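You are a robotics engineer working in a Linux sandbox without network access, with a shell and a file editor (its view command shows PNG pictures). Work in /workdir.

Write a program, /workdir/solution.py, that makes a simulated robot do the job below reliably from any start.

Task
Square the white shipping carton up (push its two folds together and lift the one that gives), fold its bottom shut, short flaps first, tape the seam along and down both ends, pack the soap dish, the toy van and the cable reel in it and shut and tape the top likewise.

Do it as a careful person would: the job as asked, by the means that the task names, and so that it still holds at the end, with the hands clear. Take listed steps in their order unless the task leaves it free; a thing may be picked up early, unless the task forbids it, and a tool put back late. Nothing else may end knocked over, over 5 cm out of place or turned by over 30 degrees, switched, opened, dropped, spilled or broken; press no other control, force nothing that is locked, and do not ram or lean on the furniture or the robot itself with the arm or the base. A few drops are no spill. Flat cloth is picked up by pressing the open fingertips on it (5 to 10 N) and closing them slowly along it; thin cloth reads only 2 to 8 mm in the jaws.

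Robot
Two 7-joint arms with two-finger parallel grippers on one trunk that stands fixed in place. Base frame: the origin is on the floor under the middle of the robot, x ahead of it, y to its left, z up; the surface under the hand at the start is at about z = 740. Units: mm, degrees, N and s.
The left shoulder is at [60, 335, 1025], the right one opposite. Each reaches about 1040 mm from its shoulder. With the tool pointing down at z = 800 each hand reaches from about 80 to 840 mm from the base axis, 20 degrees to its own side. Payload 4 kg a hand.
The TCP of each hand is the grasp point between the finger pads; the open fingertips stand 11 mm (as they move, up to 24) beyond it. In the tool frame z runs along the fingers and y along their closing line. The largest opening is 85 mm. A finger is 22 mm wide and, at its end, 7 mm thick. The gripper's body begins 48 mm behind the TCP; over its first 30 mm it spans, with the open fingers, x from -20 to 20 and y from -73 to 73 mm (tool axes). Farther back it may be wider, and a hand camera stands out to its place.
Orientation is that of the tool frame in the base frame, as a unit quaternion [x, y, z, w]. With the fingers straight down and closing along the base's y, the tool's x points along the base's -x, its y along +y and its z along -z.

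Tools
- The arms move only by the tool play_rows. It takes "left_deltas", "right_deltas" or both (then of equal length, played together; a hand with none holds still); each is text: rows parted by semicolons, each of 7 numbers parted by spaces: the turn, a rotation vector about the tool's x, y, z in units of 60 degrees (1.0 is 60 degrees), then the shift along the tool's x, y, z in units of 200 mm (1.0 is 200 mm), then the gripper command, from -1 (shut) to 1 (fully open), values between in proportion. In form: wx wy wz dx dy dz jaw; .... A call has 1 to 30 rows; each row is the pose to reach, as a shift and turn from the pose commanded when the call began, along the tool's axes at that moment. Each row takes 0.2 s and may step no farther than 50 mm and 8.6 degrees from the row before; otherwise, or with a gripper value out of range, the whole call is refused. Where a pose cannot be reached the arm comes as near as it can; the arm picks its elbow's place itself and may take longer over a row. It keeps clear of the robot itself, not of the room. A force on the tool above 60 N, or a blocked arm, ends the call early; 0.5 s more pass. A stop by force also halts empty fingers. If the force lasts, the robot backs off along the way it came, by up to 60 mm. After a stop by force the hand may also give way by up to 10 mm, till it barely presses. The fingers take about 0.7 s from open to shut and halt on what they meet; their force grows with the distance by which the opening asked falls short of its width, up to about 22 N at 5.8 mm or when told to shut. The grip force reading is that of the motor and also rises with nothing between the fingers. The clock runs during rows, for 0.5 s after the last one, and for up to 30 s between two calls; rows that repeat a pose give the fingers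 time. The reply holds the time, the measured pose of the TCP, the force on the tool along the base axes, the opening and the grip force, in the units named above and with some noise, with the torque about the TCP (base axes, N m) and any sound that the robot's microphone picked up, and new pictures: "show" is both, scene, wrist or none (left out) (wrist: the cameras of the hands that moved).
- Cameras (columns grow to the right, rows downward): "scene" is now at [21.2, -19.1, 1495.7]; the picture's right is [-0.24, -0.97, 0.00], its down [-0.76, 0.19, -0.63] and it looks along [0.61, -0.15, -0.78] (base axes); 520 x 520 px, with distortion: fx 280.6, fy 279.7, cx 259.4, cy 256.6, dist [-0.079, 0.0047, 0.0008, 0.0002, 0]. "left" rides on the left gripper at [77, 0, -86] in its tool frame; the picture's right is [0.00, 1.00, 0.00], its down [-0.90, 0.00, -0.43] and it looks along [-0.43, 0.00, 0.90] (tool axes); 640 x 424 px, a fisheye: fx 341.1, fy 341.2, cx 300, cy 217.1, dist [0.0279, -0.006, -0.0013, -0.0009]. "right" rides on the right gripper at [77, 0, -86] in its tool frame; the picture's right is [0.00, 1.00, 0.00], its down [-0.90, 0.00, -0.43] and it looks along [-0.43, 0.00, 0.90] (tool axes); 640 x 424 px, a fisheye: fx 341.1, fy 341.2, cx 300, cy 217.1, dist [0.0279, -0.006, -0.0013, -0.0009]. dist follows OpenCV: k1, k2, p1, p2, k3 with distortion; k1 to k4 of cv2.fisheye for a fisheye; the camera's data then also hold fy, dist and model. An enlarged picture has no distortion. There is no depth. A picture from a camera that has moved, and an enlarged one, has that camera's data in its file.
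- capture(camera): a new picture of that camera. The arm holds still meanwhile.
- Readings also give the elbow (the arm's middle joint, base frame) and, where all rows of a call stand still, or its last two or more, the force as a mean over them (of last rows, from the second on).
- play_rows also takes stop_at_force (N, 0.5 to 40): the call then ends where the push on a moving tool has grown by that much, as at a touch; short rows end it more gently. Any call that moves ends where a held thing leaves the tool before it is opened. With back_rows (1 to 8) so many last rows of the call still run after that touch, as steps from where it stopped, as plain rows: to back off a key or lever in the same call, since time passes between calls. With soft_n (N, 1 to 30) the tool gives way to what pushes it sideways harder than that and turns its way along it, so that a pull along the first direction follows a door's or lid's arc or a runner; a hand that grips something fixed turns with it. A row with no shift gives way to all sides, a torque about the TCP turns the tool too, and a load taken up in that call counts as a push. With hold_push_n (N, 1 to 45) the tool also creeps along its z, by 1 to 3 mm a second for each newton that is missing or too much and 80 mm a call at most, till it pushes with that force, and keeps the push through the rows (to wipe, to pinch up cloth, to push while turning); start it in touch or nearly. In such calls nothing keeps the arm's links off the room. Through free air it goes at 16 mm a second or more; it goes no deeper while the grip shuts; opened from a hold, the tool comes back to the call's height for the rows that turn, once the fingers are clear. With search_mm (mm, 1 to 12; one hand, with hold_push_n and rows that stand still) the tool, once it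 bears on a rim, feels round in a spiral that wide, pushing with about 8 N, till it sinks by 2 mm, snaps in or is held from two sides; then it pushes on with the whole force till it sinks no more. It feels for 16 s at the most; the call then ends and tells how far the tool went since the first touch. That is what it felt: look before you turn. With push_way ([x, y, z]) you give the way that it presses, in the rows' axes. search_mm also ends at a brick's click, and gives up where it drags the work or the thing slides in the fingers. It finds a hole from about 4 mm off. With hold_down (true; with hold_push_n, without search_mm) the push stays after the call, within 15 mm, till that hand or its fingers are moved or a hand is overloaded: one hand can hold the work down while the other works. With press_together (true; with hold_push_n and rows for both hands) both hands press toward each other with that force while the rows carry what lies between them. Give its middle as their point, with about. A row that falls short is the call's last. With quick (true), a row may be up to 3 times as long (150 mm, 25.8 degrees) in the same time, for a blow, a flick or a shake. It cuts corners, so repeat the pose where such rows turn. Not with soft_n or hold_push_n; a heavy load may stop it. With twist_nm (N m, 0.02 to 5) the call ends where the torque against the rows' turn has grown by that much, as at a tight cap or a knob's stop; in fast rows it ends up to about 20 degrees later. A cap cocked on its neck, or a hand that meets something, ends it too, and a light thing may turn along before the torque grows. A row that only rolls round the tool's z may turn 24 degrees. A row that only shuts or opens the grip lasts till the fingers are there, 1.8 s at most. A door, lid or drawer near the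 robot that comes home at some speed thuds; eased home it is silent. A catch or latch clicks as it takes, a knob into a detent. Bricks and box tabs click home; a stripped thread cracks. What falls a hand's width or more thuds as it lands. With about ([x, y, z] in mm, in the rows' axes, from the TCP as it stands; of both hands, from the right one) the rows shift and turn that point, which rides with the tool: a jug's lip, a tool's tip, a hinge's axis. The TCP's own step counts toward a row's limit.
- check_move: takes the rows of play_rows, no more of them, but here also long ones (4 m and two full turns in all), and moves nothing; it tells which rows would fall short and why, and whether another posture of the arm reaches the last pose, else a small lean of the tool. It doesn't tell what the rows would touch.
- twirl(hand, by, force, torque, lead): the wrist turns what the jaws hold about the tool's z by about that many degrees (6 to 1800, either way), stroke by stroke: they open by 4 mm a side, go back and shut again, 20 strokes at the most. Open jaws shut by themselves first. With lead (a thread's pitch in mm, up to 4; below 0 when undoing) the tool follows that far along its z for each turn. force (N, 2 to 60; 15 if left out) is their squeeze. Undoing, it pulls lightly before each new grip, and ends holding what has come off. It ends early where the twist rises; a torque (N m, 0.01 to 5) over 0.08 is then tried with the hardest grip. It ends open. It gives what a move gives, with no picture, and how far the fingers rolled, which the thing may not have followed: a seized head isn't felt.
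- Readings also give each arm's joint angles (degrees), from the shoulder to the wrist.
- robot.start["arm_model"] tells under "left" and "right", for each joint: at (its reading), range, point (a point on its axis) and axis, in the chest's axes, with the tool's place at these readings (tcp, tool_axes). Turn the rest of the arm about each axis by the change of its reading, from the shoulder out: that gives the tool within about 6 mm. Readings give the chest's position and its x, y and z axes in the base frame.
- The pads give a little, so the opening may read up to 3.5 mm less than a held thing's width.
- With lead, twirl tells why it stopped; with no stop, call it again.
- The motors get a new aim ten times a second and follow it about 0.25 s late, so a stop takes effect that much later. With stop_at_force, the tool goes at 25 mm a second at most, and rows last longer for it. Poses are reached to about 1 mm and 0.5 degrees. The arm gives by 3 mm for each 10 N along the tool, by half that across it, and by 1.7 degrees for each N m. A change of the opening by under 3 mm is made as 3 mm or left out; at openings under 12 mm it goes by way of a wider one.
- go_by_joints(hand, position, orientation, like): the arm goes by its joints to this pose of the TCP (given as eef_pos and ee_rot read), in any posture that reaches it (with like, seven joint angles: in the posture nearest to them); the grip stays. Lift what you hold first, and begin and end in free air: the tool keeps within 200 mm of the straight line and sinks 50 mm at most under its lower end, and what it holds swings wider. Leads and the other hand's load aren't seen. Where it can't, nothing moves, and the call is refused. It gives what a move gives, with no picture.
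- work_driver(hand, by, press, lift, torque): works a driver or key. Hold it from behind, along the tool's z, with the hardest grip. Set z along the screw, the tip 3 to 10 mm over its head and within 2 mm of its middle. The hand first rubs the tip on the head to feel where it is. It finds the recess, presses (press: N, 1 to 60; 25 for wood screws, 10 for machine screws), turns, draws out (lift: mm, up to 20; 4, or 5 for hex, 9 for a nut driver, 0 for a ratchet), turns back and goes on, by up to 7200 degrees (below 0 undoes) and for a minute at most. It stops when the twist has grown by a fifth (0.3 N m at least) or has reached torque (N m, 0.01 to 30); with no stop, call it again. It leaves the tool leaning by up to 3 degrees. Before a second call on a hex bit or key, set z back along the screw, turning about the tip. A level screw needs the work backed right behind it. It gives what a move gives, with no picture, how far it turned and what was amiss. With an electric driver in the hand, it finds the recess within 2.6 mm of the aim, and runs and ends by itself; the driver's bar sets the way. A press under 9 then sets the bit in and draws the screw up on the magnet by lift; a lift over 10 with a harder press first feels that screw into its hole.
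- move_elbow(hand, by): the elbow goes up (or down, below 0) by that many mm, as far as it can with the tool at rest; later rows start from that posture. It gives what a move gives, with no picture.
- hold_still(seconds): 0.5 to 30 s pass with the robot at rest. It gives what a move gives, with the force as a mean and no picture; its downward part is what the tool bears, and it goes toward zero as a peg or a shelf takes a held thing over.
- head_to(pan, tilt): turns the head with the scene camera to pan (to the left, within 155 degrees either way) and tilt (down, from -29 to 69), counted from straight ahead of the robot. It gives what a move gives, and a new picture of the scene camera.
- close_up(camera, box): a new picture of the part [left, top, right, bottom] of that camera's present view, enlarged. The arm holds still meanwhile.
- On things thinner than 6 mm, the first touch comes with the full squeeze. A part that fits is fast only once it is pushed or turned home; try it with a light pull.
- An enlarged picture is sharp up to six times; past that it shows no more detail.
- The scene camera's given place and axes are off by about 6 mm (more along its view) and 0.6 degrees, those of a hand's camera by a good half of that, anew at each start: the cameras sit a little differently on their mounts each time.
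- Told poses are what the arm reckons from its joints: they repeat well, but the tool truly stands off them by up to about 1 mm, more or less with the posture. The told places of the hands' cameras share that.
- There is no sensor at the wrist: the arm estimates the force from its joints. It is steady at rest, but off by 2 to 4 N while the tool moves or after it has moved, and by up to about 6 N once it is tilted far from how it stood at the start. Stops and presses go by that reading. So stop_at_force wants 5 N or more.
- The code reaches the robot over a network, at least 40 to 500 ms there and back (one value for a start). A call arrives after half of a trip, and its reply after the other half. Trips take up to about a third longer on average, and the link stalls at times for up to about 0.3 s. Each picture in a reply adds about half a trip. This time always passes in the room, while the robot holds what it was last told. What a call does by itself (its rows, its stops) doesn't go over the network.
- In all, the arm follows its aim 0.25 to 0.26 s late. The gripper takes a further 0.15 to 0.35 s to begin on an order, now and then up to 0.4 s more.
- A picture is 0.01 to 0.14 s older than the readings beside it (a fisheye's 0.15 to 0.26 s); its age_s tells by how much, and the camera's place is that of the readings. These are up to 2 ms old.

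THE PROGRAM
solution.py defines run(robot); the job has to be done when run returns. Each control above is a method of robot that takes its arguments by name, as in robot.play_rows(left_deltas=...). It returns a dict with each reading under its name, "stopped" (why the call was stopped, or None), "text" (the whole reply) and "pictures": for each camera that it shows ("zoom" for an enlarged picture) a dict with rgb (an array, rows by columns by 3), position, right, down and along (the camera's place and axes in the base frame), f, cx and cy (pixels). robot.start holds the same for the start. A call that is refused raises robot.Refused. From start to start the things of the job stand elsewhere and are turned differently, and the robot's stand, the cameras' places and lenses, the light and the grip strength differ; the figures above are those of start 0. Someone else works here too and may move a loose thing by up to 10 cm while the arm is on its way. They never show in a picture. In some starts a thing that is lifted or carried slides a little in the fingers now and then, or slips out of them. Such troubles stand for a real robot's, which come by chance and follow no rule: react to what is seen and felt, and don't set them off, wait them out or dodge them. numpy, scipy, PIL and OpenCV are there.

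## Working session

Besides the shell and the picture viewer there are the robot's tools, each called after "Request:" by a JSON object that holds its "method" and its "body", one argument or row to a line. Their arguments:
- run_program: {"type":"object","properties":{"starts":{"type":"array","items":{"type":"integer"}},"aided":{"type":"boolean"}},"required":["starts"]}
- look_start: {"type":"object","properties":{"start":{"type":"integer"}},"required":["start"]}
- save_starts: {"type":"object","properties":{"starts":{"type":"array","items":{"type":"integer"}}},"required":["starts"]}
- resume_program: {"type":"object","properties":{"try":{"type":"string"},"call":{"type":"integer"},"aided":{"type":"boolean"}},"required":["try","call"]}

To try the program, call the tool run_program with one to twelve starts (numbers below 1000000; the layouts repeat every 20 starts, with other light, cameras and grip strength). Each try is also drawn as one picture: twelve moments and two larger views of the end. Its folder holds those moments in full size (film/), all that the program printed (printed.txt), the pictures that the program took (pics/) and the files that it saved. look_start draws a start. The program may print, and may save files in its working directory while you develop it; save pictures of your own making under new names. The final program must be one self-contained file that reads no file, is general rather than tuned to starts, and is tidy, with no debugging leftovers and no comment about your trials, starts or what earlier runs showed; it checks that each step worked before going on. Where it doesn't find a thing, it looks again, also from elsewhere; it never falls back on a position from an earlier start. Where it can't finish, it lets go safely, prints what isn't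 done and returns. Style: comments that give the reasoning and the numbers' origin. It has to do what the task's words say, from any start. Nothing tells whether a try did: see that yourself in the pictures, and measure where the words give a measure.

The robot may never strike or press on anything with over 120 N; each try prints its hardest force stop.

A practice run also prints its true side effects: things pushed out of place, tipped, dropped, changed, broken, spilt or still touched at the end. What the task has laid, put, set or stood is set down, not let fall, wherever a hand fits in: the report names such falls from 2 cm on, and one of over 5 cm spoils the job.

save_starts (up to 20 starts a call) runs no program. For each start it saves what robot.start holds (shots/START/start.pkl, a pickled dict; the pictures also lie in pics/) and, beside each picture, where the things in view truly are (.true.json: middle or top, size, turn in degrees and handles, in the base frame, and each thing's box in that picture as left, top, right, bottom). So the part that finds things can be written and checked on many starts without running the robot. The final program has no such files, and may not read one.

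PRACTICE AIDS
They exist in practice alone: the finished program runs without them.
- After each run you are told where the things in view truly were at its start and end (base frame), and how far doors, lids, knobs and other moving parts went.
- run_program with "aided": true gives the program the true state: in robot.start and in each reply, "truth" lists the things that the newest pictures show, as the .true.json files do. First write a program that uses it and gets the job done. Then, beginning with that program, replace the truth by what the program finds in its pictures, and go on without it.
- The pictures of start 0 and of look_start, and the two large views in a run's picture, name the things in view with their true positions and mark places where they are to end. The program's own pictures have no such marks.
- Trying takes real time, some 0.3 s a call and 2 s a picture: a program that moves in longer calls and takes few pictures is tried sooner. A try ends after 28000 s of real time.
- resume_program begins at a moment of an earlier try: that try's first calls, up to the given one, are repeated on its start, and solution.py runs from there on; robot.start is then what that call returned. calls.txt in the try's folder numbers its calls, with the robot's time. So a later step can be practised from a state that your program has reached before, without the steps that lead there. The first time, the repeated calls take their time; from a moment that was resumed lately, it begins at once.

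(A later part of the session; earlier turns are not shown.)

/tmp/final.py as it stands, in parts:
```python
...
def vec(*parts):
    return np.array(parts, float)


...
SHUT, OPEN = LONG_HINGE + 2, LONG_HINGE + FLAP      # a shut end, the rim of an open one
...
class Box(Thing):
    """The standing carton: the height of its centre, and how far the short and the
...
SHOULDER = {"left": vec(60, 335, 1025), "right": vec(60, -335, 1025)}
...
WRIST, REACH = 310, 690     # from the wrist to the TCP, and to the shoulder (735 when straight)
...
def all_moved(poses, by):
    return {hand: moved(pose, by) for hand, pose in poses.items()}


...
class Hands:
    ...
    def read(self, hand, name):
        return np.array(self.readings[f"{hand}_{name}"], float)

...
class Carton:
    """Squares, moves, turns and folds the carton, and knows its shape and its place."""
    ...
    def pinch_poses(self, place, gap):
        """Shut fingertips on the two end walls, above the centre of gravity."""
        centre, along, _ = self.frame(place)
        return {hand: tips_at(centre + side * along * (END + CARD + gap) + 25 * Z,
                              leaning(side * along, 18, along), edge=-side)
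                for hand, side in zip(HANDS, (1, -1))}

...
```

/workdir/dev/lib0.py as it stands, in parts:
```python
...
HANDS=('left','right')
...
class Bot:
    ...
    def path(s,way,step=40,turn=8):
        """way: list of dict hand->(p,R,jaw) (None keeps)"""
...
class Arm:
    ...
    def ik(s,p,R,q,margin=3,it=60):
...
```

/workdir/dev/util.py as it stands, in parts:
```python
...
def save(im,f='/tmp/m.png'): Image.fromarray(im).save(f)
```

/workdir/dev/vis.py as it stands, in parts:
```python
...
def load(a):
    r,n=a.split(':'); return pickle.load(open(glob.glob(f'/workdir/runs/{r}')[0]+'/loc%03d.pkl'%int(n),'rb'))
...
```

```bash
cd /workdir; cat dev/lib0.py; for r in runs/05[036]_start*; do grep -B2 -A0 "TROUBLE.*left hand): the held thing" $r/log.txt | grep -v TEXT | sed -e 's/ e\[[^]]*\]//g' -e 's/ M\[[^]]*\]//g' -e 's/: the held thing.*//' | cut -c1-170 | sed "s|^|${r#runs/} |"; done
```

```text
import numpy as np, cv2, time, pickle
from scipy.spatial.transform import Rotation as Rot
np.set_printoptions(precision=1, suppress=True, linewidth=160)
X,Y,Z=np.eye(3)
def V(*a): return np.array(a,float)
def unit(v): v=np.asarray(v,float); return v/np.linalg.norm(v)
def rot(axis,deg): return Rot.from_rotvec(unit(axis)*np.radians(deg)).as_matrix()
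def frame(z,y=None,x=None):
    z=unit(z)
    if y is not None:
        y=unit(np.asarray(y,float)-z*np.dot(y,z)); x=np.cross(y,z)
    else:
        x=unit(np.asarray(x,float)-z*np.dot(x,z)); y=np.cross(z,x)
    return np.column_stack([x,y,z])
DOWN=frame(-Z,y=Y)
def rvec(R): return np.degrees(Rot.from_matrix(R).as_rotvec())
HANDS=('left','right')
CAM_P=V(77,0,-86); CAM_A=unit([-0.431,0,0.9024])
class Abort(Exception): pass
def run(robot):
    b=Bot(robot)
    try: main(b)
    except Abort as e: print('ABORT',e); b.say(); print(b.joints('left'),b.joints('right')); report(b,'abort')
class Bot:
    def __init__(s,robot):
        s.r=robot; s.last=robot.start; s.cmd={}; s.jaw={}; s.truth={}
        s.take(robot.start)
        for h in HANDS:
            s.cmd[h]=s.pose(h); w=s.width(h)
            s.jaw[h]=0. if s.last[h+'_finger_force']>8 else min(w,85.)
    def take(s,r):
        if 'left_eef_pos' in r or 'right_eef_pos' in r: s.last={**s.last,**r}
        t=r.get('truth')
        if t:
            for th in (t['things'] if isinstance(t,dict) else t): s.truth[th['name'].replace('white shipping carton ','')]=th
        return r
    def pose(s,h): return np.array(s.last[h+'_eef_pos'],float),Rot.from_quat(s.last[h+'_ee_rot']).as_matrix()
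    def force(s,h): return np.array(s.last[h+'_force'],float)
    def moment(s,h): return np.array(s.last[h+'_moment'],float)
    def width(s,h): return s.last[h+'_grip_width']
    def joints(s,h): return np.array(s.last[h+'_joint angles'])
    def sync(s,h): s.cmd[h]=s.pose(h)
    def rows(s,h,poses):
        p0,R0=s.cmd[h]
        return ';'.join(' '.join('%.5f'%v for v in [*(rvec(R0.T@R)/60),*(R0.T@(p-p0)/200),np.clip(j/42.5-1,-1,1)]) for p,R,j in poses)
    def play(s,paths,show='none',**kw):
        """paths: hand -> list of (p,R,jaw), a row each"""
        n=max(len(v) for v in paths.values())
        paths={h:list(v)+[v[-1]]*(n-len(v)) for h,v in paths.items()}
        for i in range(0,n,30):
            a={h+'_deltas':s.rows(h,v[i:i+30]) for h,v in paths.items()}
            r=s.take(s.r.play_rows(**a,show=show if i+30>=n else 'none',**kw))
            for h,v in paths.items():
                p,R,j=v[min(i+30,n)-1]; s.cmd[h]=(p,R); s.jaw[h]=j
            extra=[l for l in r['text'].split('\n') if not l.startswith(('time','left_','right_','chest','head')) and 'joints allow' not in l and 'stops so far' not in l]
            if extra and 'as much as was asked' not in extra[0]: print('   TEXT:',' / '.join(extra)[:300])
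            short=any('short' in l for l in extra)
            if r['stopped'] or short or 'hold_push_n' in kw or 'soft_n' in kw:
                for h in paths: s.sync(h)
                if short or (r['stopped'] and 'as much as was asked' not in r['text']): raise Abort(str(r['stopped']))
                if r['stopped']: break
        return r
    def path(s,way,step=40,turn=8):
        """way: list of dict hand->(p,R,jaw) (None keeps)"""
        hs=[h for h in HANDS if any(h in w for w in way)]
        cur={h:(*s.cmd[h],s.jaw[h]) for h in hs}; out={h:[] for h in hs}
        for w in way:
            nxt={}
            for h in hs:
                t=tuple(w.get(h,()))+(None,)*3
                nxt[h]=tuple(cur[h][k] if t[k] is None else t[k] for k in range(3))
            st=w.get('step',step); tn=w.get('turn',turn)
            n=max([w.get('n',1)]+[int(np.ceil(max(np.linalg.norm(nxt[h][0]-cur[h][0])/st,np.linalg.norm(rvec(cur[h][1].T@nxt[h][1]))/tn)-1e-6)) for h in hs])
            for h in hs:
                p0,R0,j0=cur[h]; p1,R1,j1=nxt[h]; w_=np.radians(rvec(R0.T@R1))
                for k in range(1,n+1):
                    out[h].append((p0+(np.asarray(p1,float)-p0)*k/n,R0@Rot.from_rotvec(w_*k/n).as_matrix(),j1))
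            cur=nxt
        return out
    def go(s,*way,step=40,turn=8,**kw): return s.play(s.path(way,step,turn),**kw)
    def move(s,h,p=None,R=None,jaw=None,n=1,**kw): return s.go({h:(p,R,jaw),'n':n},**kw)
    def grip(s,h,jaw,n=4): return s.move(h,jaw=jaw,n=n)
    def byjoints(s,h,p,R,like=None):
        a=dict(hand=h,position=[float(v) for v in p],orientation=[float(v) for v in Rot.from_matrix(R).as_quat()])
        if like is not None: a['like']=[float(v) for v in like]
        r=s.take(s.r.go_by_joints(**a)); s.sync(h); return r
    def shot(s,c): return s.take(s.r.capture(camera=c))['pictures'][c]
    def zoom(s,c,box): return s.take(s.r.close_up(camera=c,box=[int(v) for v in box]))['pictures']['zoom']
    def still(s,t=0.5): return s.take(s.r.hold_still(seconds=t))
    def say(s,tag=''):
        o=tag+' t=%.0f'%s.last['time']
        for h in HANDS:
            p,R=s.pose(h); o+=' | %s p%s e%s F%s w%.1f'%(h[0].upper(),p,p-s.cmd[h][0],s.force(h),s.width(h))
        print(o)
def campose(eye,target,upish):
    """tool pose so that hand camera at eye looks at target; upish ~ tool x"""
    a=unit(np.asarray(target,float)-eye); F=frame(a,x=upish); R=F@frame(CAM_A,y=Y).T
    return eye-R@CAM_P,R
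def project(c,P):
    d=np.asarray(P,float)-c['position']; x=d@c['right']; y=d@c['down']; z=d@c['along']
    k=c.get('dist'); m=c.get('model')
    if m=='fisheye':
        r=np.hypot(x,y); t=np.arctan2(r,z); td=t*(1+k[0]*t**2+k[1]*t**4+k[2]*t**6+k[3]*t**8); sc=td/np.maximum(r,1e-9); a,b=x*sc,y*sc
    elif k is not None:
        a,b=x/z,y/z; r2=a*a+b*b; g=1+k[0]*r2+k[1]*r2*r2+k[4]*r2**3
        a,b=a*g+2*k[2]*a*b+k[3]*(r2+2*a*a),b*g+k[2]*(r2+2*b*b)+2*k[3]*a*b
    else: a,b=x/z,y/z
    return np.stack([c['cx']+c['f']*a,c['cy']+c.get('fy',c['f'])*b],-1)
def ray(c,uv):
    uv=np.asarray(uv,float); a=(uv[...,0]-c['cx'])/c['f']; b=(uv[...,1]-c['cy'])/c.get('fy',c['f']); k=c.get('dist'); m=c.get('model')
    if m=='fisheye':
        td=np.hypot(a,b); t=td.copy()
        for _ in range(8): t=td/(1+k[0]*t**2+k[1]*t**4+k[2]*t**6+k[3]*t**8)
        sc=np.sin(t)/np.maximum(td,1e-9); x,y,z=a*sc,b*sc,np.cos(t)
    else:
        x,y=a,b
        if k is not None:
            for _ in range(12):
                r2=x*x+y*y; g=1+k[0]*r2+k[1]*r2*r2+k[4]*r2**3
                x,y=(a-2*k[2]*x*y-k[3]*(r2+2*x*x))/g,(b-k[2]*(r2+2*y*y)-2*k[3]*x*y)/g
        z=np.ones_like(x)
    d=x[...,None]*c['right']+y[...,None]*c['down']+z[...,None]*c['along']
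    return d/np.linalg.norm(d,axis=-1,keepdims=True)
def onplane(c,uv,p0,n=Z):
    d=ray(c,uv); return c['position']+d*(((np.asarray(p0,float)-c['position'])@n)/(d@n))[...,None]
class Arm:
    def __init__(s,start,h):
        m=start['arm_model'][h]; s.q0=np.array(m['at']); s.lim=np.array(m['range']); o=np.array(start['chest position']); A=np.array(start['chest axes']).T
        s.pt=np.array(m['point'])@A.T+o; s.ax=np.array([unit(a) for a in m['axis']])@A.T; s.p=A@np.array(m['tcp'])+o; s.R=A@Rot.from_matrix(np.array(m['tool_axes']).T).as_matrix()
    def fk(s,q):
        R=np.eye(3); t=np.zeros(3); pts=[]; axs=[]
        Rs=Rot.from_rotvec(s.ax*np.radians(q-s.q0)[:,None]).as_matrix()
        for i in range(7):
            pts.append(R@s.pt[i]+t); axs.append(R@s.ax[i])
            t=t+R@(s.pt[i]-Rs[i]@s.pt[i]); R=R@Rs[i]
        return R@s.p+t,R@s.R,np.array(pts),np.array(axs)
    def ik(s,p,R,q,margin=3,it=60):
        q=np.array(q,float); lo=s.lim[:,0]+margin; hi=s.lim[:,1]-margin
        for _ in range(it):
            pp,RR,pts,axs=s.fk(q); e=np.r_[(p-pp)/300,np.radians(rvec(R@RR.T))]
            if np.linalg.norm(e)<1e-3: break
            J=np.vstack([np.cross(axs,pp-pts).T/300,axs.T])
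            for k in range(2):
                dq=np.degrees(J.T@np.linalg.solve(J@J.T+1e-3*np.eye(6),e))
                bad=((q>=hi-1e-6)&(dq>0))|((q<=lo+1e-6)&(dq<0))
                if not bad.any(): break
                J=J*~bad
            q=np.clip(q+dq*min(1,15/max(np.abs(dq).max(),1e-9)),lo,hi)
        return q,np.linalg.norm(e)*300
def report(b,tag='',cam='scene',keys=None):
    b.truth={}
    if cam: b.shot(cam)
    o=tag+': '
    for k,t in b.truth.items():
        if 'now' in t and (keys is None or any(w in k for w in keys)): o+='%s=%.1f '%(''.join(w[:2] for w in k.split()),t['now'])
    for k in ('white shipping carton','inside'):
        if k in b.truth: t=b.truth[k]; o+=' %s %s yaw %s tilt %s'%(k[:6],t.get('centre',t.get('top')),t.get('yaw'),t.get('tilt'))
    print(o)
def swing_twist(R0,R1):
    D=R0.T@R1; q=Rot.from_matrix(D).as_quat(); g=np.degrees(2*np.arctan2(q[2],q[3])); g=(g+180)%360-180
    return rvec(D@rot(Z,-g)),g
def route(b,h,p1,R1,q=None,start=None):
    """way points to a pose, rolling whichever way joint 7 allows"""
    arm=b.arms[h]; p0,R0=start or b.cmd[h]; sw,g=swing_twist(R0,R1); best=None
    for gg in sorted((g,g-360,g+360),key=abs)[:2]:
        n=int(max(2,(abs(gg)+np.linalg.norm(sw))/25,np.linalg.norm(p1-p0)/100))+1; qq=b.joints(h) if q is None else q; way=[]; worst=0
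        for k in range(1,n+1):
            t=k/n; p=p0+(p1-p0)*t; R=R0@Rot.from_rotvec(np.radians(sw)*t).as_matrix()@rot(Z,gg*t)
            qq,e=arm.ik(p,R,qq); worst=max(worst,e); way.append((p,R))
        cost=worst+max(0,abs(qq[6])-165)
        if best is None or cost<best[0]-1: best=(cost,way)
        if cost<1: break
    return best[1]
def travel(b,targets,**kw):
    if not hasattr(b,'arms'): b.arms={h:Arm(b.r.start,h) for h in HANDS}
    paths={}
    for h,t in targets.items():
        j=t[2] if len(t)>2 else None
        paths[h]=b.path([{h:(p,R,j)} for p,R in route(b,h,t[0],t[1])],45,8.3)[h]
    return b.play(paths,**kw)
def peek(b,cam,P,half):
    c=b.shot(cam); uv=project(c,P); H,W=c['rgb'].shape[:2]; uv=np.clip(uv,half,[W-half,H-half]); return b.zoom(cam,[uv[0]-half,uv[1]-half,uv[0]+half,uv[1]+half])
050_start61 427 t881 JOINTS left [479 435 1188] [-30 0 -31 88 23 72 -18]
050_start61 !! TROUBLE 427 attempt:1634 tape:1377 put_back:1233 unwind:622 stopped (left hand)
050_start63 342 t705 fetch | L p[436 452 922] F[-0.4 0.1 -2.5] w22 q[-5 20 18 107 -8 54 -161]
050_start63 !! TROUBLE 343 seat:1216 travel:646 go:1680 go:570 stopped in row 10 (left hand)
050_start63 --
050_start63 396 t839 fetch | L p[437 452 924] F[1.4 0.6 0.4] w14 q[-4 20 18 107 -7 54 -162]
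050_start63 !! TROUBLE 397 seat:1216 travel:646 go:1680 go:570 stopped in row 1 (left hand)
053_start75 396 t822 JOINTS left [444 422 1165] [-40 12 -32 73 4 95 0]
053_start75 !! TROUBLE 397 put_back:1254 travel:660 go:1695 go:584 stopped in row 14 (left hand)
053_start76 168 t365 JOINTS left [516 431 1230] [-38 16 -33 58 4 95 -0]
053_start76 !! TROUBLE 169 put_back:1254 travel:660 go:1695 go:584 stopped in row 5 (left hand)
053_start77 160 t347 JOINTS left [457 440 1276] [53 -26 55 87 5 68 13]
053_start77 !! TROUBLE 160 attempt:1649 tape:1397 put_back:1253 unwind:636 stopped (left hand)
053_start78 389 t874 JOINTS left [436 408 1272] [72 -45 49 90 20 71 1]
053_start78 !! TROUBLE 389 attempt:1649 tape:1397 put_back:1253 unwind:636 stopped (left hand)
053_start82 153 t353 JOINTS left [485 362 1253] [73 -32 70 90 -8 64 22]
053_start82 !! TROUBLE 153 attempt:1649 tape:1397 put_back:1253 unwind:636 stopped (left hand)
056_start85 149 t322 JOINTS left [490 463 973] [-28 19 -14 99 5 55 0]
056_start85 !! TROUBLE 150 put_back:1284 travel:664 go:1729 go:585 stopped in row 4 (left hand)
056_start87 161 t324 JOINTS left [495 466 997] [-30 16 -15 98 5 55 0]
056_start87 !! TROUBLE 162 put_back:1284 travel:664 go:1729 go:585 stopped in row 11 (left hand)
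056_start87 --
056_start87 525 t1176 travel | R p[390 -391 1150] F[0.7 -1.0 -0.5] w70 q[-18 5 -9 83 2 95 3]
056_start87 !! TROUBLE 526 put_back:1283 unwind:627 go:1729 go:585 stopped in row 12 (left hand)
056_start93 510 t1080 JOINTS left [457 467 1003] [-31 11 -14 104 5 55 0]
056_start93 !! TROUBLE 511 put_back:1284 travel:664 go:1729 go:585 stopped in row 26 (left hand)
056_start95 328 t665 grip | L p[474 382 772] F[-0.8 0.1 -0.1] w22 q[-34 46 -40 111 46 40 133]
056_start95 !! TROUBLE 330 tape:1429 fetch:1253 go:1729 go:585 stopped in row 8 (left hand)
```

```bash
cd /workdir; for r in runs/04[12]_start*; do grep -v TEXT $r/log.txt | awk '/ cut /{c=1;next} c&&/lay_strip \| L/{print; n=0; p=1; c=0; next} p&&/(\| L|TROUBLE|JOINTS)/{print; if(++n>=3)p=0}' | sed -e 's/ e\[[^]]*\]//g' -e 's/ M\[[^]]*\]//g' -e 's/ F\[[^]]*\]//g' -e 's/| R.*//' -e 's/!! TROUBLE.*as far as the arm can//' | cut -c1-150 | sed "s|^|${r#runs/} |"; done | head -150
```

```text
041_start0 145 t302 lay_strip | L p[574 193 1175] w22 q[116 -46 85 91 6 49 19]
041_start0 148 t312 travel | L p[521 339 904] w22 q[135 -54 101 97 54 77 125]
041_start0 149 t316 put_back | L p[479 331 772] w22 q[137 -62 111 113 70 62 110]
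041_start0 150 t317 grip | L p[479 331 772] w55 q[137 -62 111 113 70 62 110]
041_start0 361 t725 lay_strip | L p[578 196 1106] w22 q[124 -73 64 99 52 56 -13]
041_start0 364 t736 travel | L p[524 339 905] w22 q[135 -57 98 96 56 81 123]
041_start0 365 t740 put_back | L p[482 331 772] w22 q[136 -64 108 112 72 65 109]
041_start0 366 t742 grip | L p[482 331 772] w55 q[136 -65 108 113 72 64 109]
041_start10 141 t309 lay_strip | L p[563 192 1175] w22 q[114 -46 83 93 7 49 18]
041_start10 145 t322 travel | L p[455 300 907] w22 q[156 -24 146 109 17 52 -176]
041_start10 146 t326 put_back | L p[414 317 772] w22 q[168 -35 166 124 21 23 -176]
041_start10 147 t328 grip | L p[414 317 772] w55 q[168 -35 166 124 21 23 -176]
041_start13 145 t294 lay_strip | L p[568 196 1180] w22 q[114 -43 86 91 1 50 22]
041_start13 148 t304 travel | L p[459 303 906] w22 q[134 -55 91 108 56 79 128]
041_start13 149 t308 put_back | L p[416 307 773] w22 q[136 -64 105 125 75 64 112]
041_start13 150 t310 grip | L p[416 307 772] w56 q[136 -64 105 125 76 64 112]
041_start13 360 t715 lay_strip | L p[568 196 1112] w22 q[-41 23 -37 97 130 -57 -110]
041_start13 363 t726 travel | L p[459 304 906] w22 q[19 23 21 107 170 -52 13]
041_start13 364 t730 put_back | L p[416 308 773] w22 q[18 35 19 124 154 -25 28]
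041_start13 365 t731 grip | L p[416 308 773] w56 q[18 35 19 124 154 -25 28]
041_start16 198 t424 lay_strip | L p[547 196 1175] w22 q[110 -40 87 96 -6 48 28]
041_start16 201 t434 travel | L p[425 356 906] w22 q[122 -54 88 115 55 78 131]
041_start16 202 t438 put_back | L p[380 360 773] w22 q[125 -63 104 132 78 63 113]
041_start16 203 t440 grip | L p[381 360 772] w55 q[126 -63 104 131 78 63 114]
041_start16 425 t874 lay_strip | L p[546 198 1107] w22 q[118 -27 116 103 -38 50 62]
041_start16 428 t885 travel | L p[427 358 909] w22 q[123 -40 102 114 44 65 145]
041_start16 429 t890 put_back | L p[382 361 773] w22 q[132 -48 122 131 69 43 123]
041_start16 430 t891 grip | L p[382 361 772] w55 q[131 -49 122 131 70 43 123]
041_start4 145 t330 lay_strip | L p[562 193 1177] w22 q[112 -41 87 94 -3 47 25]
041_start4 149 t343 travel | L p[428 408 905] w22 q[138 -22 145 113 16 50 -168]
041_start4 150 t348 put_back | L p[388 418 773] w22 q[147 -34 161 127 29 22 -176]
041_start4 151 t350 grip | L p[387 418 774] w55 q[147 -35 161 127 29 23 -176]
041_start7 145 t293 lay_strip | L p[560 202 1179] w22 q[114 -48 79 92 11 51 14]
041_start7 149 t306 travel | L p[494 483 906] w22 q[146 -29 164 96 10 56 -175]
041_start7 150 t310 put_back | L p[451 477 774] w22 q[150 -38 171 112 12 30 -176]
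041_start7 151 t312 grip | L p[451 477 772] w55 q[149 -39 171 112 12 30 -176]
042_start10 140 t314 lay_strip | L p[557 204 1175] w22 q[112 -46 80 95 9 48 15]
042_start10 144 t327 travel | L p[456 300 906] w22 q[156 -24 146 109 17 52 -176]
042_start10 145 t331 put_back | L p[415 317 772] w22 q[168 -35 166 124 21 23 -176]
042_start10 146 t333 grip | L p[415 317 772] w55 q[168 -35 166 124 21 23 -176]
042_start10 358 t772 lay_strip | L p[567 195 1106] w23 q[119 -33 111 100 151 -46 -126]
042_start10 : row 10 (row 10: joint 3, 7 at its end (1 is at the shoulder); short by 8.0 mm and 11.0 degrees)
042_start10 361 t781 travel | L p[539 224 1169] w22 q[161 -12 175 84 140 -79 -175]
042_start10 !! TROUBLE 361 travel:524 swing_to:492 go_by_joints was refused: it found no way there; nothing moved
042_start11 167 t406 lay_strip | L p[566 194 1179] w22 q[114 -47 81 93 9 48 16]
042_start11 171 t420 travel | L p[443 476 904] w22 q[135 -25 152 107 15 52 -175]
042_start11 172 t424 put_back | L p[402 472 774] w22 q[145 -36 168 121 18 25 -176]
042_start11 173 t426 grip | L p[402 472 774] w55 q[146 -36 168 121 18 26 -176]
042_start11 391 t915 lay_strip | L p[568 202 1107] w22 q[-49 26 -47 99 132 -52 -111]
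042_start11 : row 13 (row 13: joint 6, 7 at its end (1 is at the shoulder); short by 12.0 mm and 10.0 degrees)
042_start11 394 t925 travel | L p[522 299 1169] w22 q[33 35 97 83 109 -118 -175]
042_start11 !! TROUBLE 394 travel:524 swing_to:492 go_by_joints was refused: it found no way there; nothing moved
042_start12 228 t475 lay_strip | L p[556 238 1179] w22 q[107 -40 87 93 -5 52 28]
042_start12 232 t489 travel | L p[429 454 908] w22 q[139 -22 155 110 12 51 -176]
042_start12 233 t494 put_back | L p[384 449 775] w22 q[149 -34 171 126 15 21 -176]
042_start12 234 t496 grip | L p[384 449 775] w55 q[150 -34 172 126 14 22 -176]
042_start3 145 t313 lay_strip | L p[564 223 1176] w22 q[112 -50 78 93 15 50 12]
042_start3 149 t326 travel | L p[474 454 905] w22 q[149 -26 164 102 9 53 -175]
042_start3 150 t330 put_back | L p[430 448 773] w22 q[154 -36 173 118 11 26 -176]
042_start3 151 t331 grip | L p[430 448 772] w55 q[153 -37 172 118 11 26 -176]
042_start4 151 t341 lay_strip | L p[564 192 1181] w22 q[113 -43 85 93 1 48 22]
042_start4 155 t354 travel | L p[428 410 904] w22 q[137 -23 143 113 18 50 -169]
042_start4 156 t358 put_back | L p[386 420 774] w22 q[147 -34 162 128 30 22 -176]
042_start4 157 t362 grip | L p[385 419 772] w55 q[147 -35 161 127 29 22 -176]
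042_start4 377 t829 lay_strip | L p[560 200 1109] w22 q[-11 17 6 100 116 -69 -101]
042_start4 : row 13 (row 13: joint 6, 7 at its end (1 is at the shoulder); short by 10.0 mm and 10.0 degrees)
042_start4 380 t839 travel | L p[511 280 1169] w22 q[39 36 101 84 111 -117 -176]
042_start4 !! TROUBLE 380 travel:524 swing_to:492 go_by_joints was refused: it found no way there; nothing moved
042_start5 160 t383 lay_strip | L p[573 222 1182] w22 q[111 -40 91 91 -7 51 30]
042_start5 164 t397 travel | L p[497 428 906] w22 q[146 -29 153 99 16 56 -158]
042_start5 165 t401 put_back | L p[456 444 773] w22 q[147 -39 161 114 25 30 -162]
042_start5 166 t403 grip | L p[456 444 772] w55 q[147 -40 161 113 25 31 -162]
042_start6 151 t336 lay_strip | L p[567 195 1178] w22 q[115 -36 96 91 -14 52 35]
042_start6 154 t346 travel | L p[454 337 907] w22 q[128 -58 87 109 58 82 130]
042_start6 155 t351 put_back | L p[410 343 774] w22 q[129 -68 100 126 77 69 115]
042_start6 156 t353 grip | L p[410 343 774] w55 q[130 -68 100 126 77 70 116]
042_start6 375 t793 lay_strip | L p[570 197 1106] w22 q[-1 20 18 97 115 -74 -101]
042_start6 378 t804 travel | L p[457 339 910] w22 q[14 22 21 107 170 -53 18]
042_start6 379 t809 put_back | L p[410 343 774] w22 q[12 34 19 125 154 -24 34]
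042_start6 380 t811 grip | L p[410 343 774] w55 q[12 35 20 125 154 -25 34]
042_start7 147 t301 lay_strip | L p[565 193 1179] w22 q[115 -44 85 91 3 51 21]
042_start7 151 t313 travel | L p[498 484 908] w22 q[147 -29 164 96 10 56 -175]
042_start7 152 t318 put_back | L p[453 477 774] w22 q[150 -39 171 112 12 30 -176]
042_start7 153 t319 grip | L p[454 477 773] w55 q[150 -39 171 112 12 30 -176]
042_start8 147 t327 lay_strip | L p[572 194 1179] w22 q[114 -47 82 93 9 47 15]
042_start8 150 t338 travel | L p[487 342 902] w22 q[131 -57 93 104 57 80 130]
042_start8 151 t342 put_back | L p[446 341 773] w22 q[132 -66 105 119 75 66 114]
042_start8 152 t345 grip | L p[446 341 773] w55 q[132 -66 105 119 74 66 114]
042_start8 364 t785 lay_strip | L p[571 199 1111] w22 q[-29 20 -19 98 121 -62 -104]
042_start8 369 t798 travel | L p[488 341 902] w22 q[16 27 25 102 166 -55 14]
042_start8 370 t802 put_back | L p[447 340 773] w22 q[14 37 22 118 154 -29 26]
042_start8 371 t804 grip | L p[446 340 772] w55 q[13 37 21 118 153 -29 26]
042_start8 451 t971 lay_strip | L p[571 199 1112] w22 q[-38 22 -31 98 126 -58 -107]
042_start8 454 t982 travel | L p[490 341 903] w22 q[16 27 25 102 166 -55 14]
042_start8 455 t985 put_back | L p[448 339 774] w22 q[14 37 21 118 154 -29 25]
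042_start8 456 t987 grip | L p[448 339 772] w55 q[13 38 21 118 154 -29 26]
042_start9 142 t291 lay_strip | L p[556 205 1172] w22 q[113 -41 88 91 -2 54 25]
042_start9 146 t303 travel | L p[486 406 914] w22 q[151 -26 157 101 12 55 -175]
042_start9 147 t308 put_back | L p[436 408 774] w22 q[157 -36 170 119 15 26 -176]
042_start9 148 t309 grip | L p[435 408 772] w55 q[156 -36 169 119 15 26 -176]
```

```bash
cd /workdir; for r in runs/05[036]_start*; do grep -v TEXT $r/log.txt | awk '/ cut /{c=1;next} c&&/lay_strip \| L/{print; c=0}' | sed -e 's/ e\[[^]]*\]//g' -e 's/ M\[[^]]*\]//g' -e 's/ F\[[^]]*\]//g' -e 's/| R.*//' -e 's/lay_strip | L//' -e 's/w2.//' | tr '\n' ' ' | sed "s|^|${r#runs/} |"; echo; done
```

```text
050_start60 139 t320  p[575 195 1176]  q[116 -45 86 91 4 49 21] 361 t788  p[578 196 1107]  q[122 -33 114 98 150 -48 -125] 
050_start61 166 t365  p[569 196 1175]  q[115 -45 85 92 4 50 20] 411 t856  p[568 197 1109]  q[-45 25 -43 98 132 -54 -111] 

050_start63 153 t323  p[551 232 1174]  q[108 -47 79 95 10 51 15] 540 t1182  p[563 222 1106]  q[115 -33 110 100 151 -48 -125] 
050_start64 153 t305  p[541 200 1176]  q[110 -36 91 93 -10 54 31] 392 t753  p[552 198 1108]  q[119 -66 69 100 42 53 -8] 
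050_start65 137 t287  p[564 230 1178]  q[110 -42 87 91 -1 53 25] 383 t747  p[572 222 1110]  q[2 20 27 97 113 -78 -99] 
050_start66 156 t329  p[575 189 1178]  q[119 -32 105 89 -21 55 41] 383 t768  p[568 196 1105]  q[-18 19 -4 98 118 -66 -102] 
050_start67 170 t390  p[566 196 1178]  q[115 -45 84 91 6 51 19] 403 t891  p[569 198 1110]  q[118 -33 110 100 152 -46 -126] 
050_start68 171 t348  p[565 194 1178]  q[114 -48 80 94 10 47 15] 401 t786  p[564 198 1109]  q[119 -32 111 99 152 -48 -126] 
050_start69 141 t359  p[557 200 1178]  q[112 -44 83 93 4 50 20] 377 t919  p[568 196 1109]  q[118 -33 110 100 152 -46 -126] 
050_start70 162 t336  p[566 193 1175]  q[114 -40 89 92 -2 49 24] 398 t812  p[569 198 1107]  q[120 -32 114 99 150 -48 -124] 
050_start71 167 t329  p[566 195 1175]  q[112 -41 87 94 -2 47 23] 409 t793  p[571 198 1108]  q[-42 24 -38 98 130 -56 -110] 
053_start72 154 t362  p[539 234 1177]  q[106 -49 75 97 13 50 11] 391 t901  p[552 221 1108]  q[111 -32 108 104 148 -46 -122] 
053_start73 145 t299  p[567 194 1178]  q[118 -30 106 88 -23 58 42] 382 t755  p[569 198 1109]  q[-46 25 -46 98 134 -53 -113] 
053_start74 151 t325  p[559 232 1177]  q[109 -48 79 94 11 50 14] 384 t785  p[561 236 1108]  q[-42 21 -30 99 127 -61 -107] 
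053_start75 147 t321  p[566 194 1177]  q[115 -50 78 94 14 48 12] 379 t793  p[568 198 1106]  q[121 -30 119 101 141 -49 -116] 
053_start76 152 t339  p[556 187 1176]  q[113 -35 94 94 -14 50 35] 578 t1297  p[547 196 1108]  q[13 18 37 103 110 -78 -95] 
053_start77 154 t336  p[560 255 1175]  q[107 -47 81 93 7 52 18] 447 t1033  p[551 261 1109]  q[-3 17 27 103 112 -77 -95] 
053_start78 144 t337  p[554 207 1177]  q[111 -47 79 95 10 48 15] 383 t862  p[567 194 1108]  q[120 -61 76 97 32 51 1] 
053_start79 151 t332  p[535 209 1175]  q[108 -38 87 95 -7 52 28] 395 t828  p[548 196 1108]  q[115 -32 108 103 151 -46 -126] 
053_start80 148 t339  p[586 183 1177]  q[10 20 30 85 -66 83 68] 381 t829  p[580 199 1106]  q[-21 22 -11 93 125 -66 -109] 
053_start81 147 t338  p[565 193 1177]  q[115 -36 96 90 -12 53 33] 385 t852  p[570 197 1108]  q[126 -28 124 96 145 -54 -120] 
053_start82 148 t343  p[548 196 1176]  q[111 -38 90 94 -9 51 30] 
053_start83 146 t294  p[561 220 1176]  q[111 -49 78 94 13 50 13] 393 t744  p[564 220 1109]  q[114 -31 111 102 148 -47 -123] 
056_start84 165 t348  p[537 212 1177]  q[109 -40 85 93 -3 54 26] 398 t805  p[547 211 1107]  q[116 -62 72 101 35 51 -2] 
056_start85 136 t300  p[568 218 1176]  q[112 -50 78 93 14 49 12] 401 t901  p[579 212 1111]  q[120 -32 116 97 150 -50 -124] 
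056_start86 159 t380  p[567 196 1177]  q[114 -39 92 91 -8 51 30] 389 t901  p[568 195 1108]  q[-21 19 -8 99 118 -65 -102] 
056_start87 148 t304  p[566 194 1176]  q[116 -40 90 90 -4 53 26] 523 t1172  p[569 196 1108]  q[-10 19 4 96 120 -70 -104] 
056_start88 151 t346  p[564 192 1178]  q[115 -37 93 91 -9 52 31] 375 t825  p[570 197 1108]  q[-32 21 -23 98 124 -61 -106] 
056_start89 152 t332  p[566 195 1177]  q[115 -44 86 90 3 52 21] 396 t829  p[565 194 1106]  q[119 -32 112 101 148 -46 -123] 
056_start90 156 t308  p[570 186 1178]  q[116 -50 78 93 16 48 11] 392 t755  p[566 198 1109]  q[122 -73 64 101 52 55 -14] 
056_start91 157 t336  p[566 194 1174]  q[115 -44 86 92 2 50 22] 396 t820  p[571 198 1105]  q[-40 24 -37 96 131 -57 -111] 
056_start92 160 t329  p[563 221 1178]  q[111 -45 84 92 4 52 20] 396 t797  p[562 227 1106]  q[113 -32 110 101 150 -47 -124] 
056_start93 155 t330  p[558 206 1181]  q[111 -46 80 94 8 49 16] 397 t845  p[573 200 1112]  q[118 -50 88 94 12 48 19] 495 t1052  p[567 196 1109]  q[-36 21 -30 99 125 -58 -106] 
056_start94 143 t298  p[563 221 1176]  q[111 -46 82 93 7 50 18] 407 t802  p[563 221 1109]  q[-46 22 -38 99 130 -57 -109] 
056_start95 153 t318  p[570 197 1177]  q[116 -34 99 89 -15 55 36] 
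```

```bash
cd /workdir; python3 - <<'EOF'
from PIL import Image
d='runs/059_start102/pics/'
W=Image.new('RGB',(1600,1100))
for k,(f,b) in enumerate([('210_scene.png',(60,130,400,350)),('214_left.png',None),('224_scene.png',(60,130,400,350)),('228_left.png',None)]):
    im=Image.open(d+f).convert('RGB'); im=im.crop(b) if b else im
    W.paste(im.resize((800,540),Image.LANCZOS),(k%2*800,k//2*550))
W.save('/tmp/m.png')
EOF
python3 - <<'EOF'
import sys; sys.path.insert(0,'/workdir/dev')
import lib0, pickle, numpy as np, glob
exec(''.join(open(f).read() for f in sorted(glob.glob('/workdir/src/?_*.py'))))
st=pickle.load(open('/workdir/shots/2/start.pkl','rb')); arm={h:lib0.Arm(st,h) for h in HANDS}
c=Carton(None,None)
for centre in (OPEN,SHUT):
  c.shape=Box(centre,90,90)
  for place in (vec(458,15,15),vec(400,60,43),vec(480,0,0),vec(430,60,-20),vec(500,60,43),vec(450,-40,43)):
    out=''
    for up in (0,60,130):
        for h,p in all_moved(c.pinch_poses(place,25),up*Z).items():
            q,e=arm[h].ik(p.position,p.axes,vec(0,30,-10,70,0,90,0),it=200)
            out+=' | %s d%.0f q6 %.0f e%.0f'%(h[0],np.linalg.norm(p.position-WRIST*p.axes[:,2]-SHOULDER[h]),q[5],e)
    print(centre,place,out)
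EOF
```

```text
121.5 [458.  15.  15.]  | l d705 q6 99 e0 | r d375 q6 34 e0 | l d722 q6 110 e0 | r d406 q6 45 e0 | l d748 q6 114 e18 | r d451 q6 58 e0
121.5 [400.  60.  43.]  | l d557 q6 71 e0 | r d332 q6 24 e0 | l d579 q6 80 e0 | r d367 q6 37 e0 | l d611 q6 91 e0 | r d416 q6 51 e0
121.5 [480.   0.   0.]  | l d763 q6 114 e19 | r d418 q6 42 e0 | l d779 q6 114 e33 | r d447 q6 52 e0 | l d803 q6 114 e55 | r d487 q6 64 e0
121.5 [430.  60. -20.]  | l d718 q6 107 e0 | r d529 q6 60 e0 | l d735 q6 114 e7 | r d552 q6 70 e0 | l d761 q6 114 e32 | r d585 q6 81 e0
121.5 [500.  60.  43.]  | l d651 q6 84 e0 | r d391 q6 27 e0 | l d670 q6 93 e0 | r d421 q6 38 e0 | l d697 q6 105 e0 | r d464 q6 51 e0
121.5 [450. -40.  43.]  | l d630 q6 78 e0 | r d305 q6 22 e0 | l d649 q6 87 e0 | r d343 q6 37 e0 | l d678 q6 98 e0 | r d395 q6 52 e0
53.5 [458.  15.  15.]  | l d691 q6 89 e0 | r d348 q6 19 e0 | l d703 q6 98 e0 | r d371 q6 33 e0 | l d723 q6 110 e0 | r d407 q6 46 e0
53.5 [400.  60.  43.]  | l d540 q6 62 e0 | r d302 q6 7 e0 | l d555 q6 70 e0 | r d328 q6 23 e0 | l d580 q6 80 e0 | r d369 q6 37 e0
53.5 [480.   0.   0.]  | l d750 q6 114 e9 | r d394 q6 28 e0 | l d761 q6 114 e18 | r d415 q6 40 e0 | l d779 q6 114 e34 | r d448 q6 53 e0
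53.5 [430.  60. -20.]  | l d705 q6 97 e0 | r d510 q6 50 e0 | l d716 q6 105 e0 | r d526 q6 59 e0 | l d736 q6 114 e8 | r d552 q6 70 e0
53.5 [500.  60.  43.]  | l d636 q6 76 e0 | r d365 q6 13 e0 | l d649 q6 83 e0 | r d387 q6 25 e0 | l d670 q6 93 e0 | r d422 q6 39 e0
53.5 [450. -40.  43.]  | l d614 q6 70 e0 | r d272 q6 4 e0 | l d628 q6 77 e0 | r d301 q6 20 e0 | l d650 q6 87 e0 | r d345 q6 37 e0
```

View /tmp/m.png

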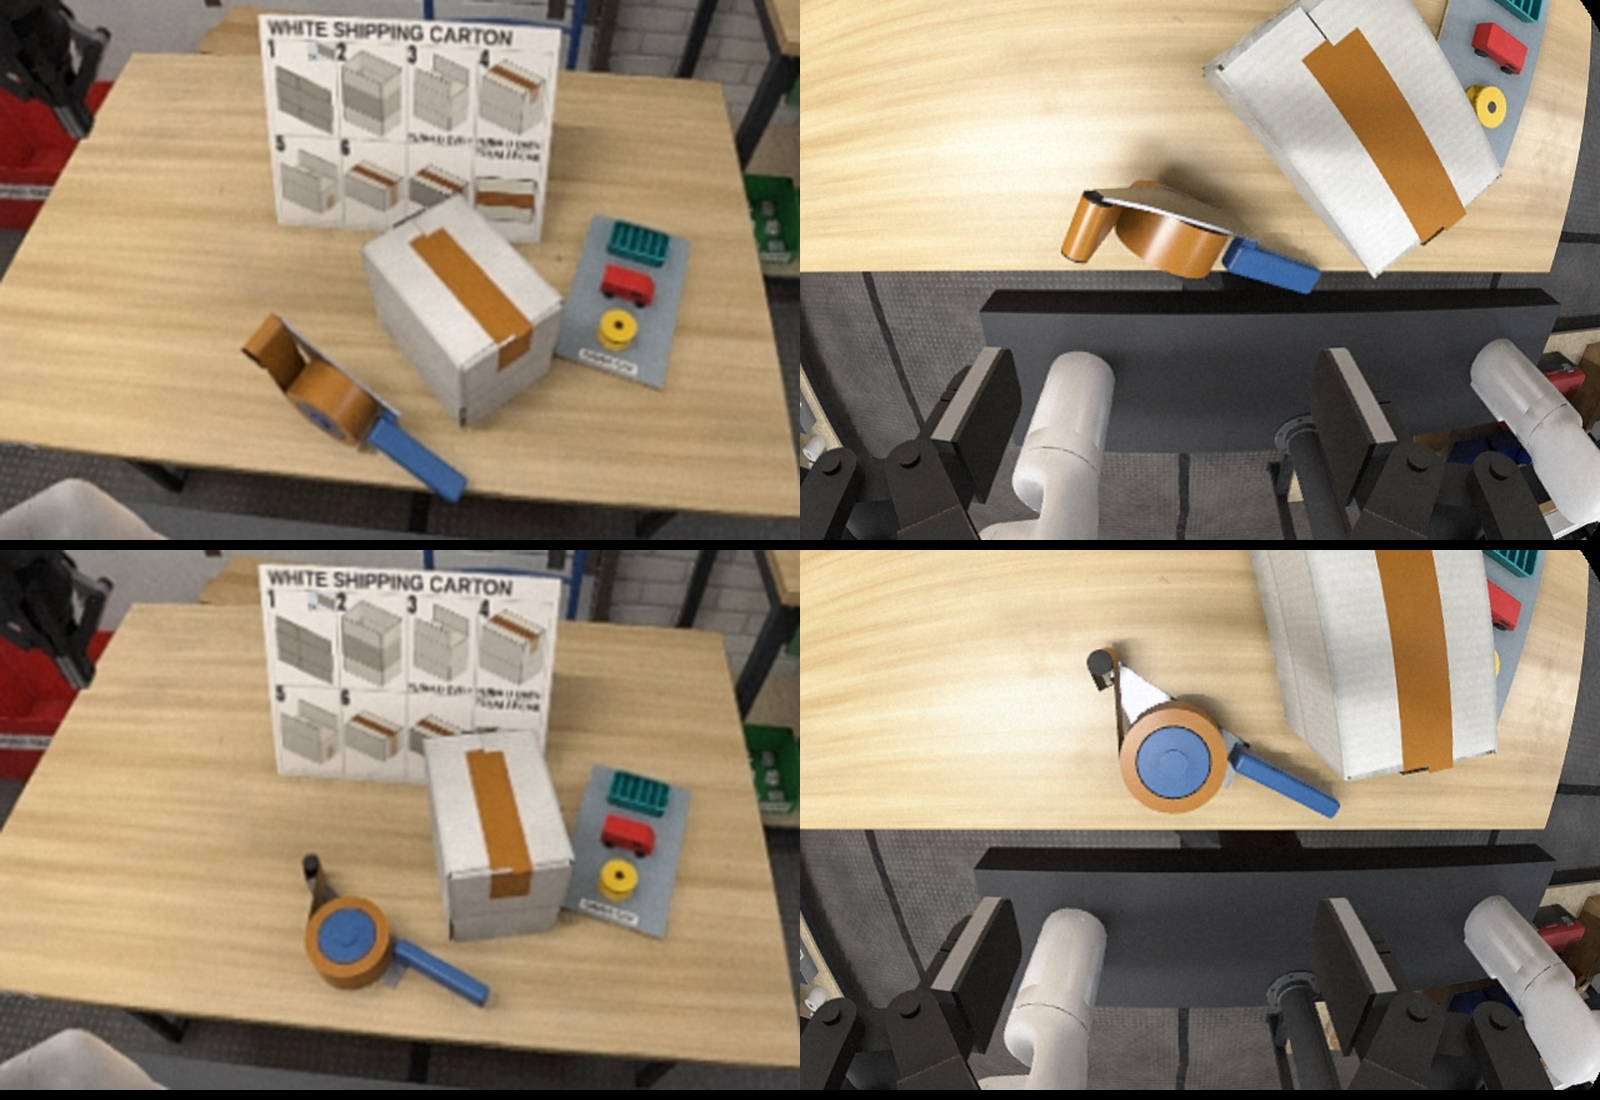

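```bash
cd /workdir; ls runs/059_start99/pics | grep png | tr '\n' ' ' | cut -c300-1700; echo; grep -v go_by_joints runs/059_start99/calls.txt | awk '$2>480 && $2<1060' | tr '\n' ';' | sed -e 's/play_rows/R/g' -e 's/hold_still/h/g' -e 's/capture/CAP/g' -e 's/head_to/head/g' -e 's/ s / /g'
```

```text
ng 092_right.png 099_left.png 100_right.png 108_left.png 109_right.png 125_left.png 135_scene.png 137_scene.png 140_scene.png 142_scene.png 145_scene.png 147_scene.png 150_scene.png 152_scene.png 176_left.png 177_right.png 182_left.png 192_scene.png 194_scene.png 198_right.png 267_scene.png 269_scene.png 272_left.png 274_scene.png 276_scene.png 279_left.png 286_scene.png 288_scene.png 292_left.png 294_scene.png 296_scene.png 299_left.png 307_scene.png 309_scene.png 312_left.png 314_scene.png 316_scene.png 319_left.png 326_scene.png 328_scene.png 331_left.png 333_scene.png 335_scene.png 338_left.png 341_left.png 344_left.png 351_scene.png 353_scene.png 356_left.png 358_scene.png 360_scene.png 363_left.png 372_scene.png 374_scene.png 377_left.png 379_scene.png 381_scene.png 384_left.png 391_scene.png 393_scene.png 396_left.png 398_scene.png 400_scene.png 403_left.png 412_scene.png 414_scene.png 417_left.png 419_scene.png 421_scene.png 424_left.png 431_scene.png 433_scene.png 436_left.png 444_scene.png 446_scene.png 449_left.png 458_scene.png 460_scene.png 463_left.png 465_scene.png 467_scene.png 470_left.png 477_scene.png 479_scene.png 482_left.png 496_scene.png 498_scene.png 501_left.png 518_scene.png 520_scene.png 523_left.png 526_left.png 527_right.png 533_left.png 534_right.png 537_left.png 538_right.png 545_left.png 546_right.png 552_left.png 553_right.png 556_left.png 557_ri

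238 498.7 R;239 499.8 h;240 499.8 CAP;241 501.3 R;242 502.4 head;243 503.5 h;244 503.5 CAP;245 505.1 R;246 506.1 h;247 506.2 CAP;248 508.5 R;249 516.2 R;250 517.2 R;251 518.5 R;252 519.9 R;253 522.5 R;254 523.5 head;255 524.6 h;256 524.7 CAP;257 552.3 R;258 553.4 h;259 553.4 CAP;260 554.9 R;261 556.0 head;262 557.1 h;263 557.1 CAP;264 558.6 R;265 559.7 h;266 559.8 CAP;267 562.1 R;268 569.8 R;269 571.2 R;270 572.6 R;271 573.8 R;272 576.4 R;273 577.1 R;274 578.2 head;275 579.3 h;276 579.4 CAP;277 603.4 R;278 604.4 h;279 604.5 CAP;280 606.0 R;281 607.0 head;282 608.1 h;283 608.2 CAP;284 609.7 R;285 610.8 h;286 610.8 CAP;287 613.1 R;288 620.9 R;289 621.9 R;290 623.3 R;291 624.7 R;292 627.3 R;293 628.3 head;294 629.4 h;295 629.5 CAP;296 653.1 R;297 654.2 h;298 654.3 CAP;299 655.8 R;300 656.9 head;301 658.0 h;302 658.0 CAP;303 659.5 R;304 660.6 h;305 660.6 CAP;306 662.2 R;307 663.2 h;308 663.3 CAP;309 664.6 R;310 665.7 h;311 665.7 CAP;312 668.2 R;313 676.1 R;314 677.1 R;315 678.9 R;316 680.3 R;317 682.8 R;318 683.9 head;319 685.0 h;320 685.1 CAP;321 707.6 R;322 708.6 h;323 708.7 CAP;324 710.2 R;325 711.3 head;326 712.4 h;327 712.5 CAP;328 714.0 R;329 715.0 h;330 715.1 CAP;331 717.4 R;332 725.3 R;333 726.2 R;334 726.9 R;335 728.3 R;336 729.5 R;337 732.0 R;338 732.8 R;339 733.8 head;340 734.9 h;341 735.0 CAP;342 758.0 R;343 759.0 h;344 759.1 CAP;345 760.8 R;346 761.8 head;347 762.9 h;348 763.0 CAP;349 764.5 R;350 765.6 h;351 765.6 CAP;352 768.1 R;353 775.9 R;354 776.9 R;355 778.7 R;356 780.2 R;357 782.7 R;358 783.8 head;359 784.9 h;360 785.0 CAP;361 810.3 R;362 811.3 h;363 811.4 CAP;364 812.9 R;365 814.0 head;366 815.1 h;367 815.1 CAP;368 816.6 R;369 817.7 h;370 817.8 CAP;371 820.1 R;372 828.0 R;373 828.9 R;374 830.0 R;375 831.4 R;376 833.9 R;377 835.0 h;378 835.7 R;379 836.8 head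;380 837.9 h;381 838.0 CAP;382 861.9 R;383 863.0 h;384 863.0 CAP;385 864.5 R;386 865.6 head;387 866.7 h;388 866.8 CAP;389 868.3 R;390 869.4 h;391 869.4 CAP;392 872.2 R;393 880.0 R;394 881.0 R;395 882.8 R;396 884.2 R;397 886.8 R;398 887.8 head;399 888.9 h;400 889.0 CAP;401 914.1 R;402 915.1 h;403 915.2 CAP;404 917.5 R;405 925.2 R;406 926.1 R;407 936.7 R;408 938.2 R;409 940.9 R;410 942.0 head;411 943.1 h;412 943.2 CAP;413 971.3 R;414 972.4 h;415 972.4 CAP;416 974.7 R;417 982.6 R;418 983.6 R;419 985.5 R;420 987.6 R;421 988.7 R;422 991.1 R;423 991.9 R;424 992.9 head;425 994.0 h;426 994.1 CAP;427 1019.7 R;428 1020.9 h;429 1021.0 CAP;430 1022.2 R;431 1023.3 head;432 1024.4 h;433 1024.5 CAP;434 1025.8 R;435 1026.8 h;436 1026.9 CAP;437 1029.4 R;438 1037.3 R;439 1038.2 R;440 1048.4 R;441 1049.8 R;442 1052.3 R;443 1053.4 head;444 1054.5 h;445 1054.5 CAP;
```

```bash
cd /workdir; python3 - <<'EOF'
from PIL import Image, ImageDraw
d='runs/059_start99/pics/'
fs=['269_scene','272_left','279_left','299_left','319_left','344_left','363_left','384_left','403_left','424_left','436_left','449_left','463_left','470_left','482_left','501_left']
W=Image.new('RGB',(1800,1200))
for k,f in enumerate(fs):
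    im=Image.open(d+f+'.png').convert('RGB'); im=im.crop((60,170,360,370)) if 'scene' in f else im.crop((100,60,520,340))
    im=im.resize((448,298),Image.LANCZOS); ImageDraw.Draw(im).text((2,2),f,fill=(255,0,255)); W.paste(im,(k%4*450,k//4*300))
W.save('/tmp/m.png')
EOF
```

```text
(no output)
```

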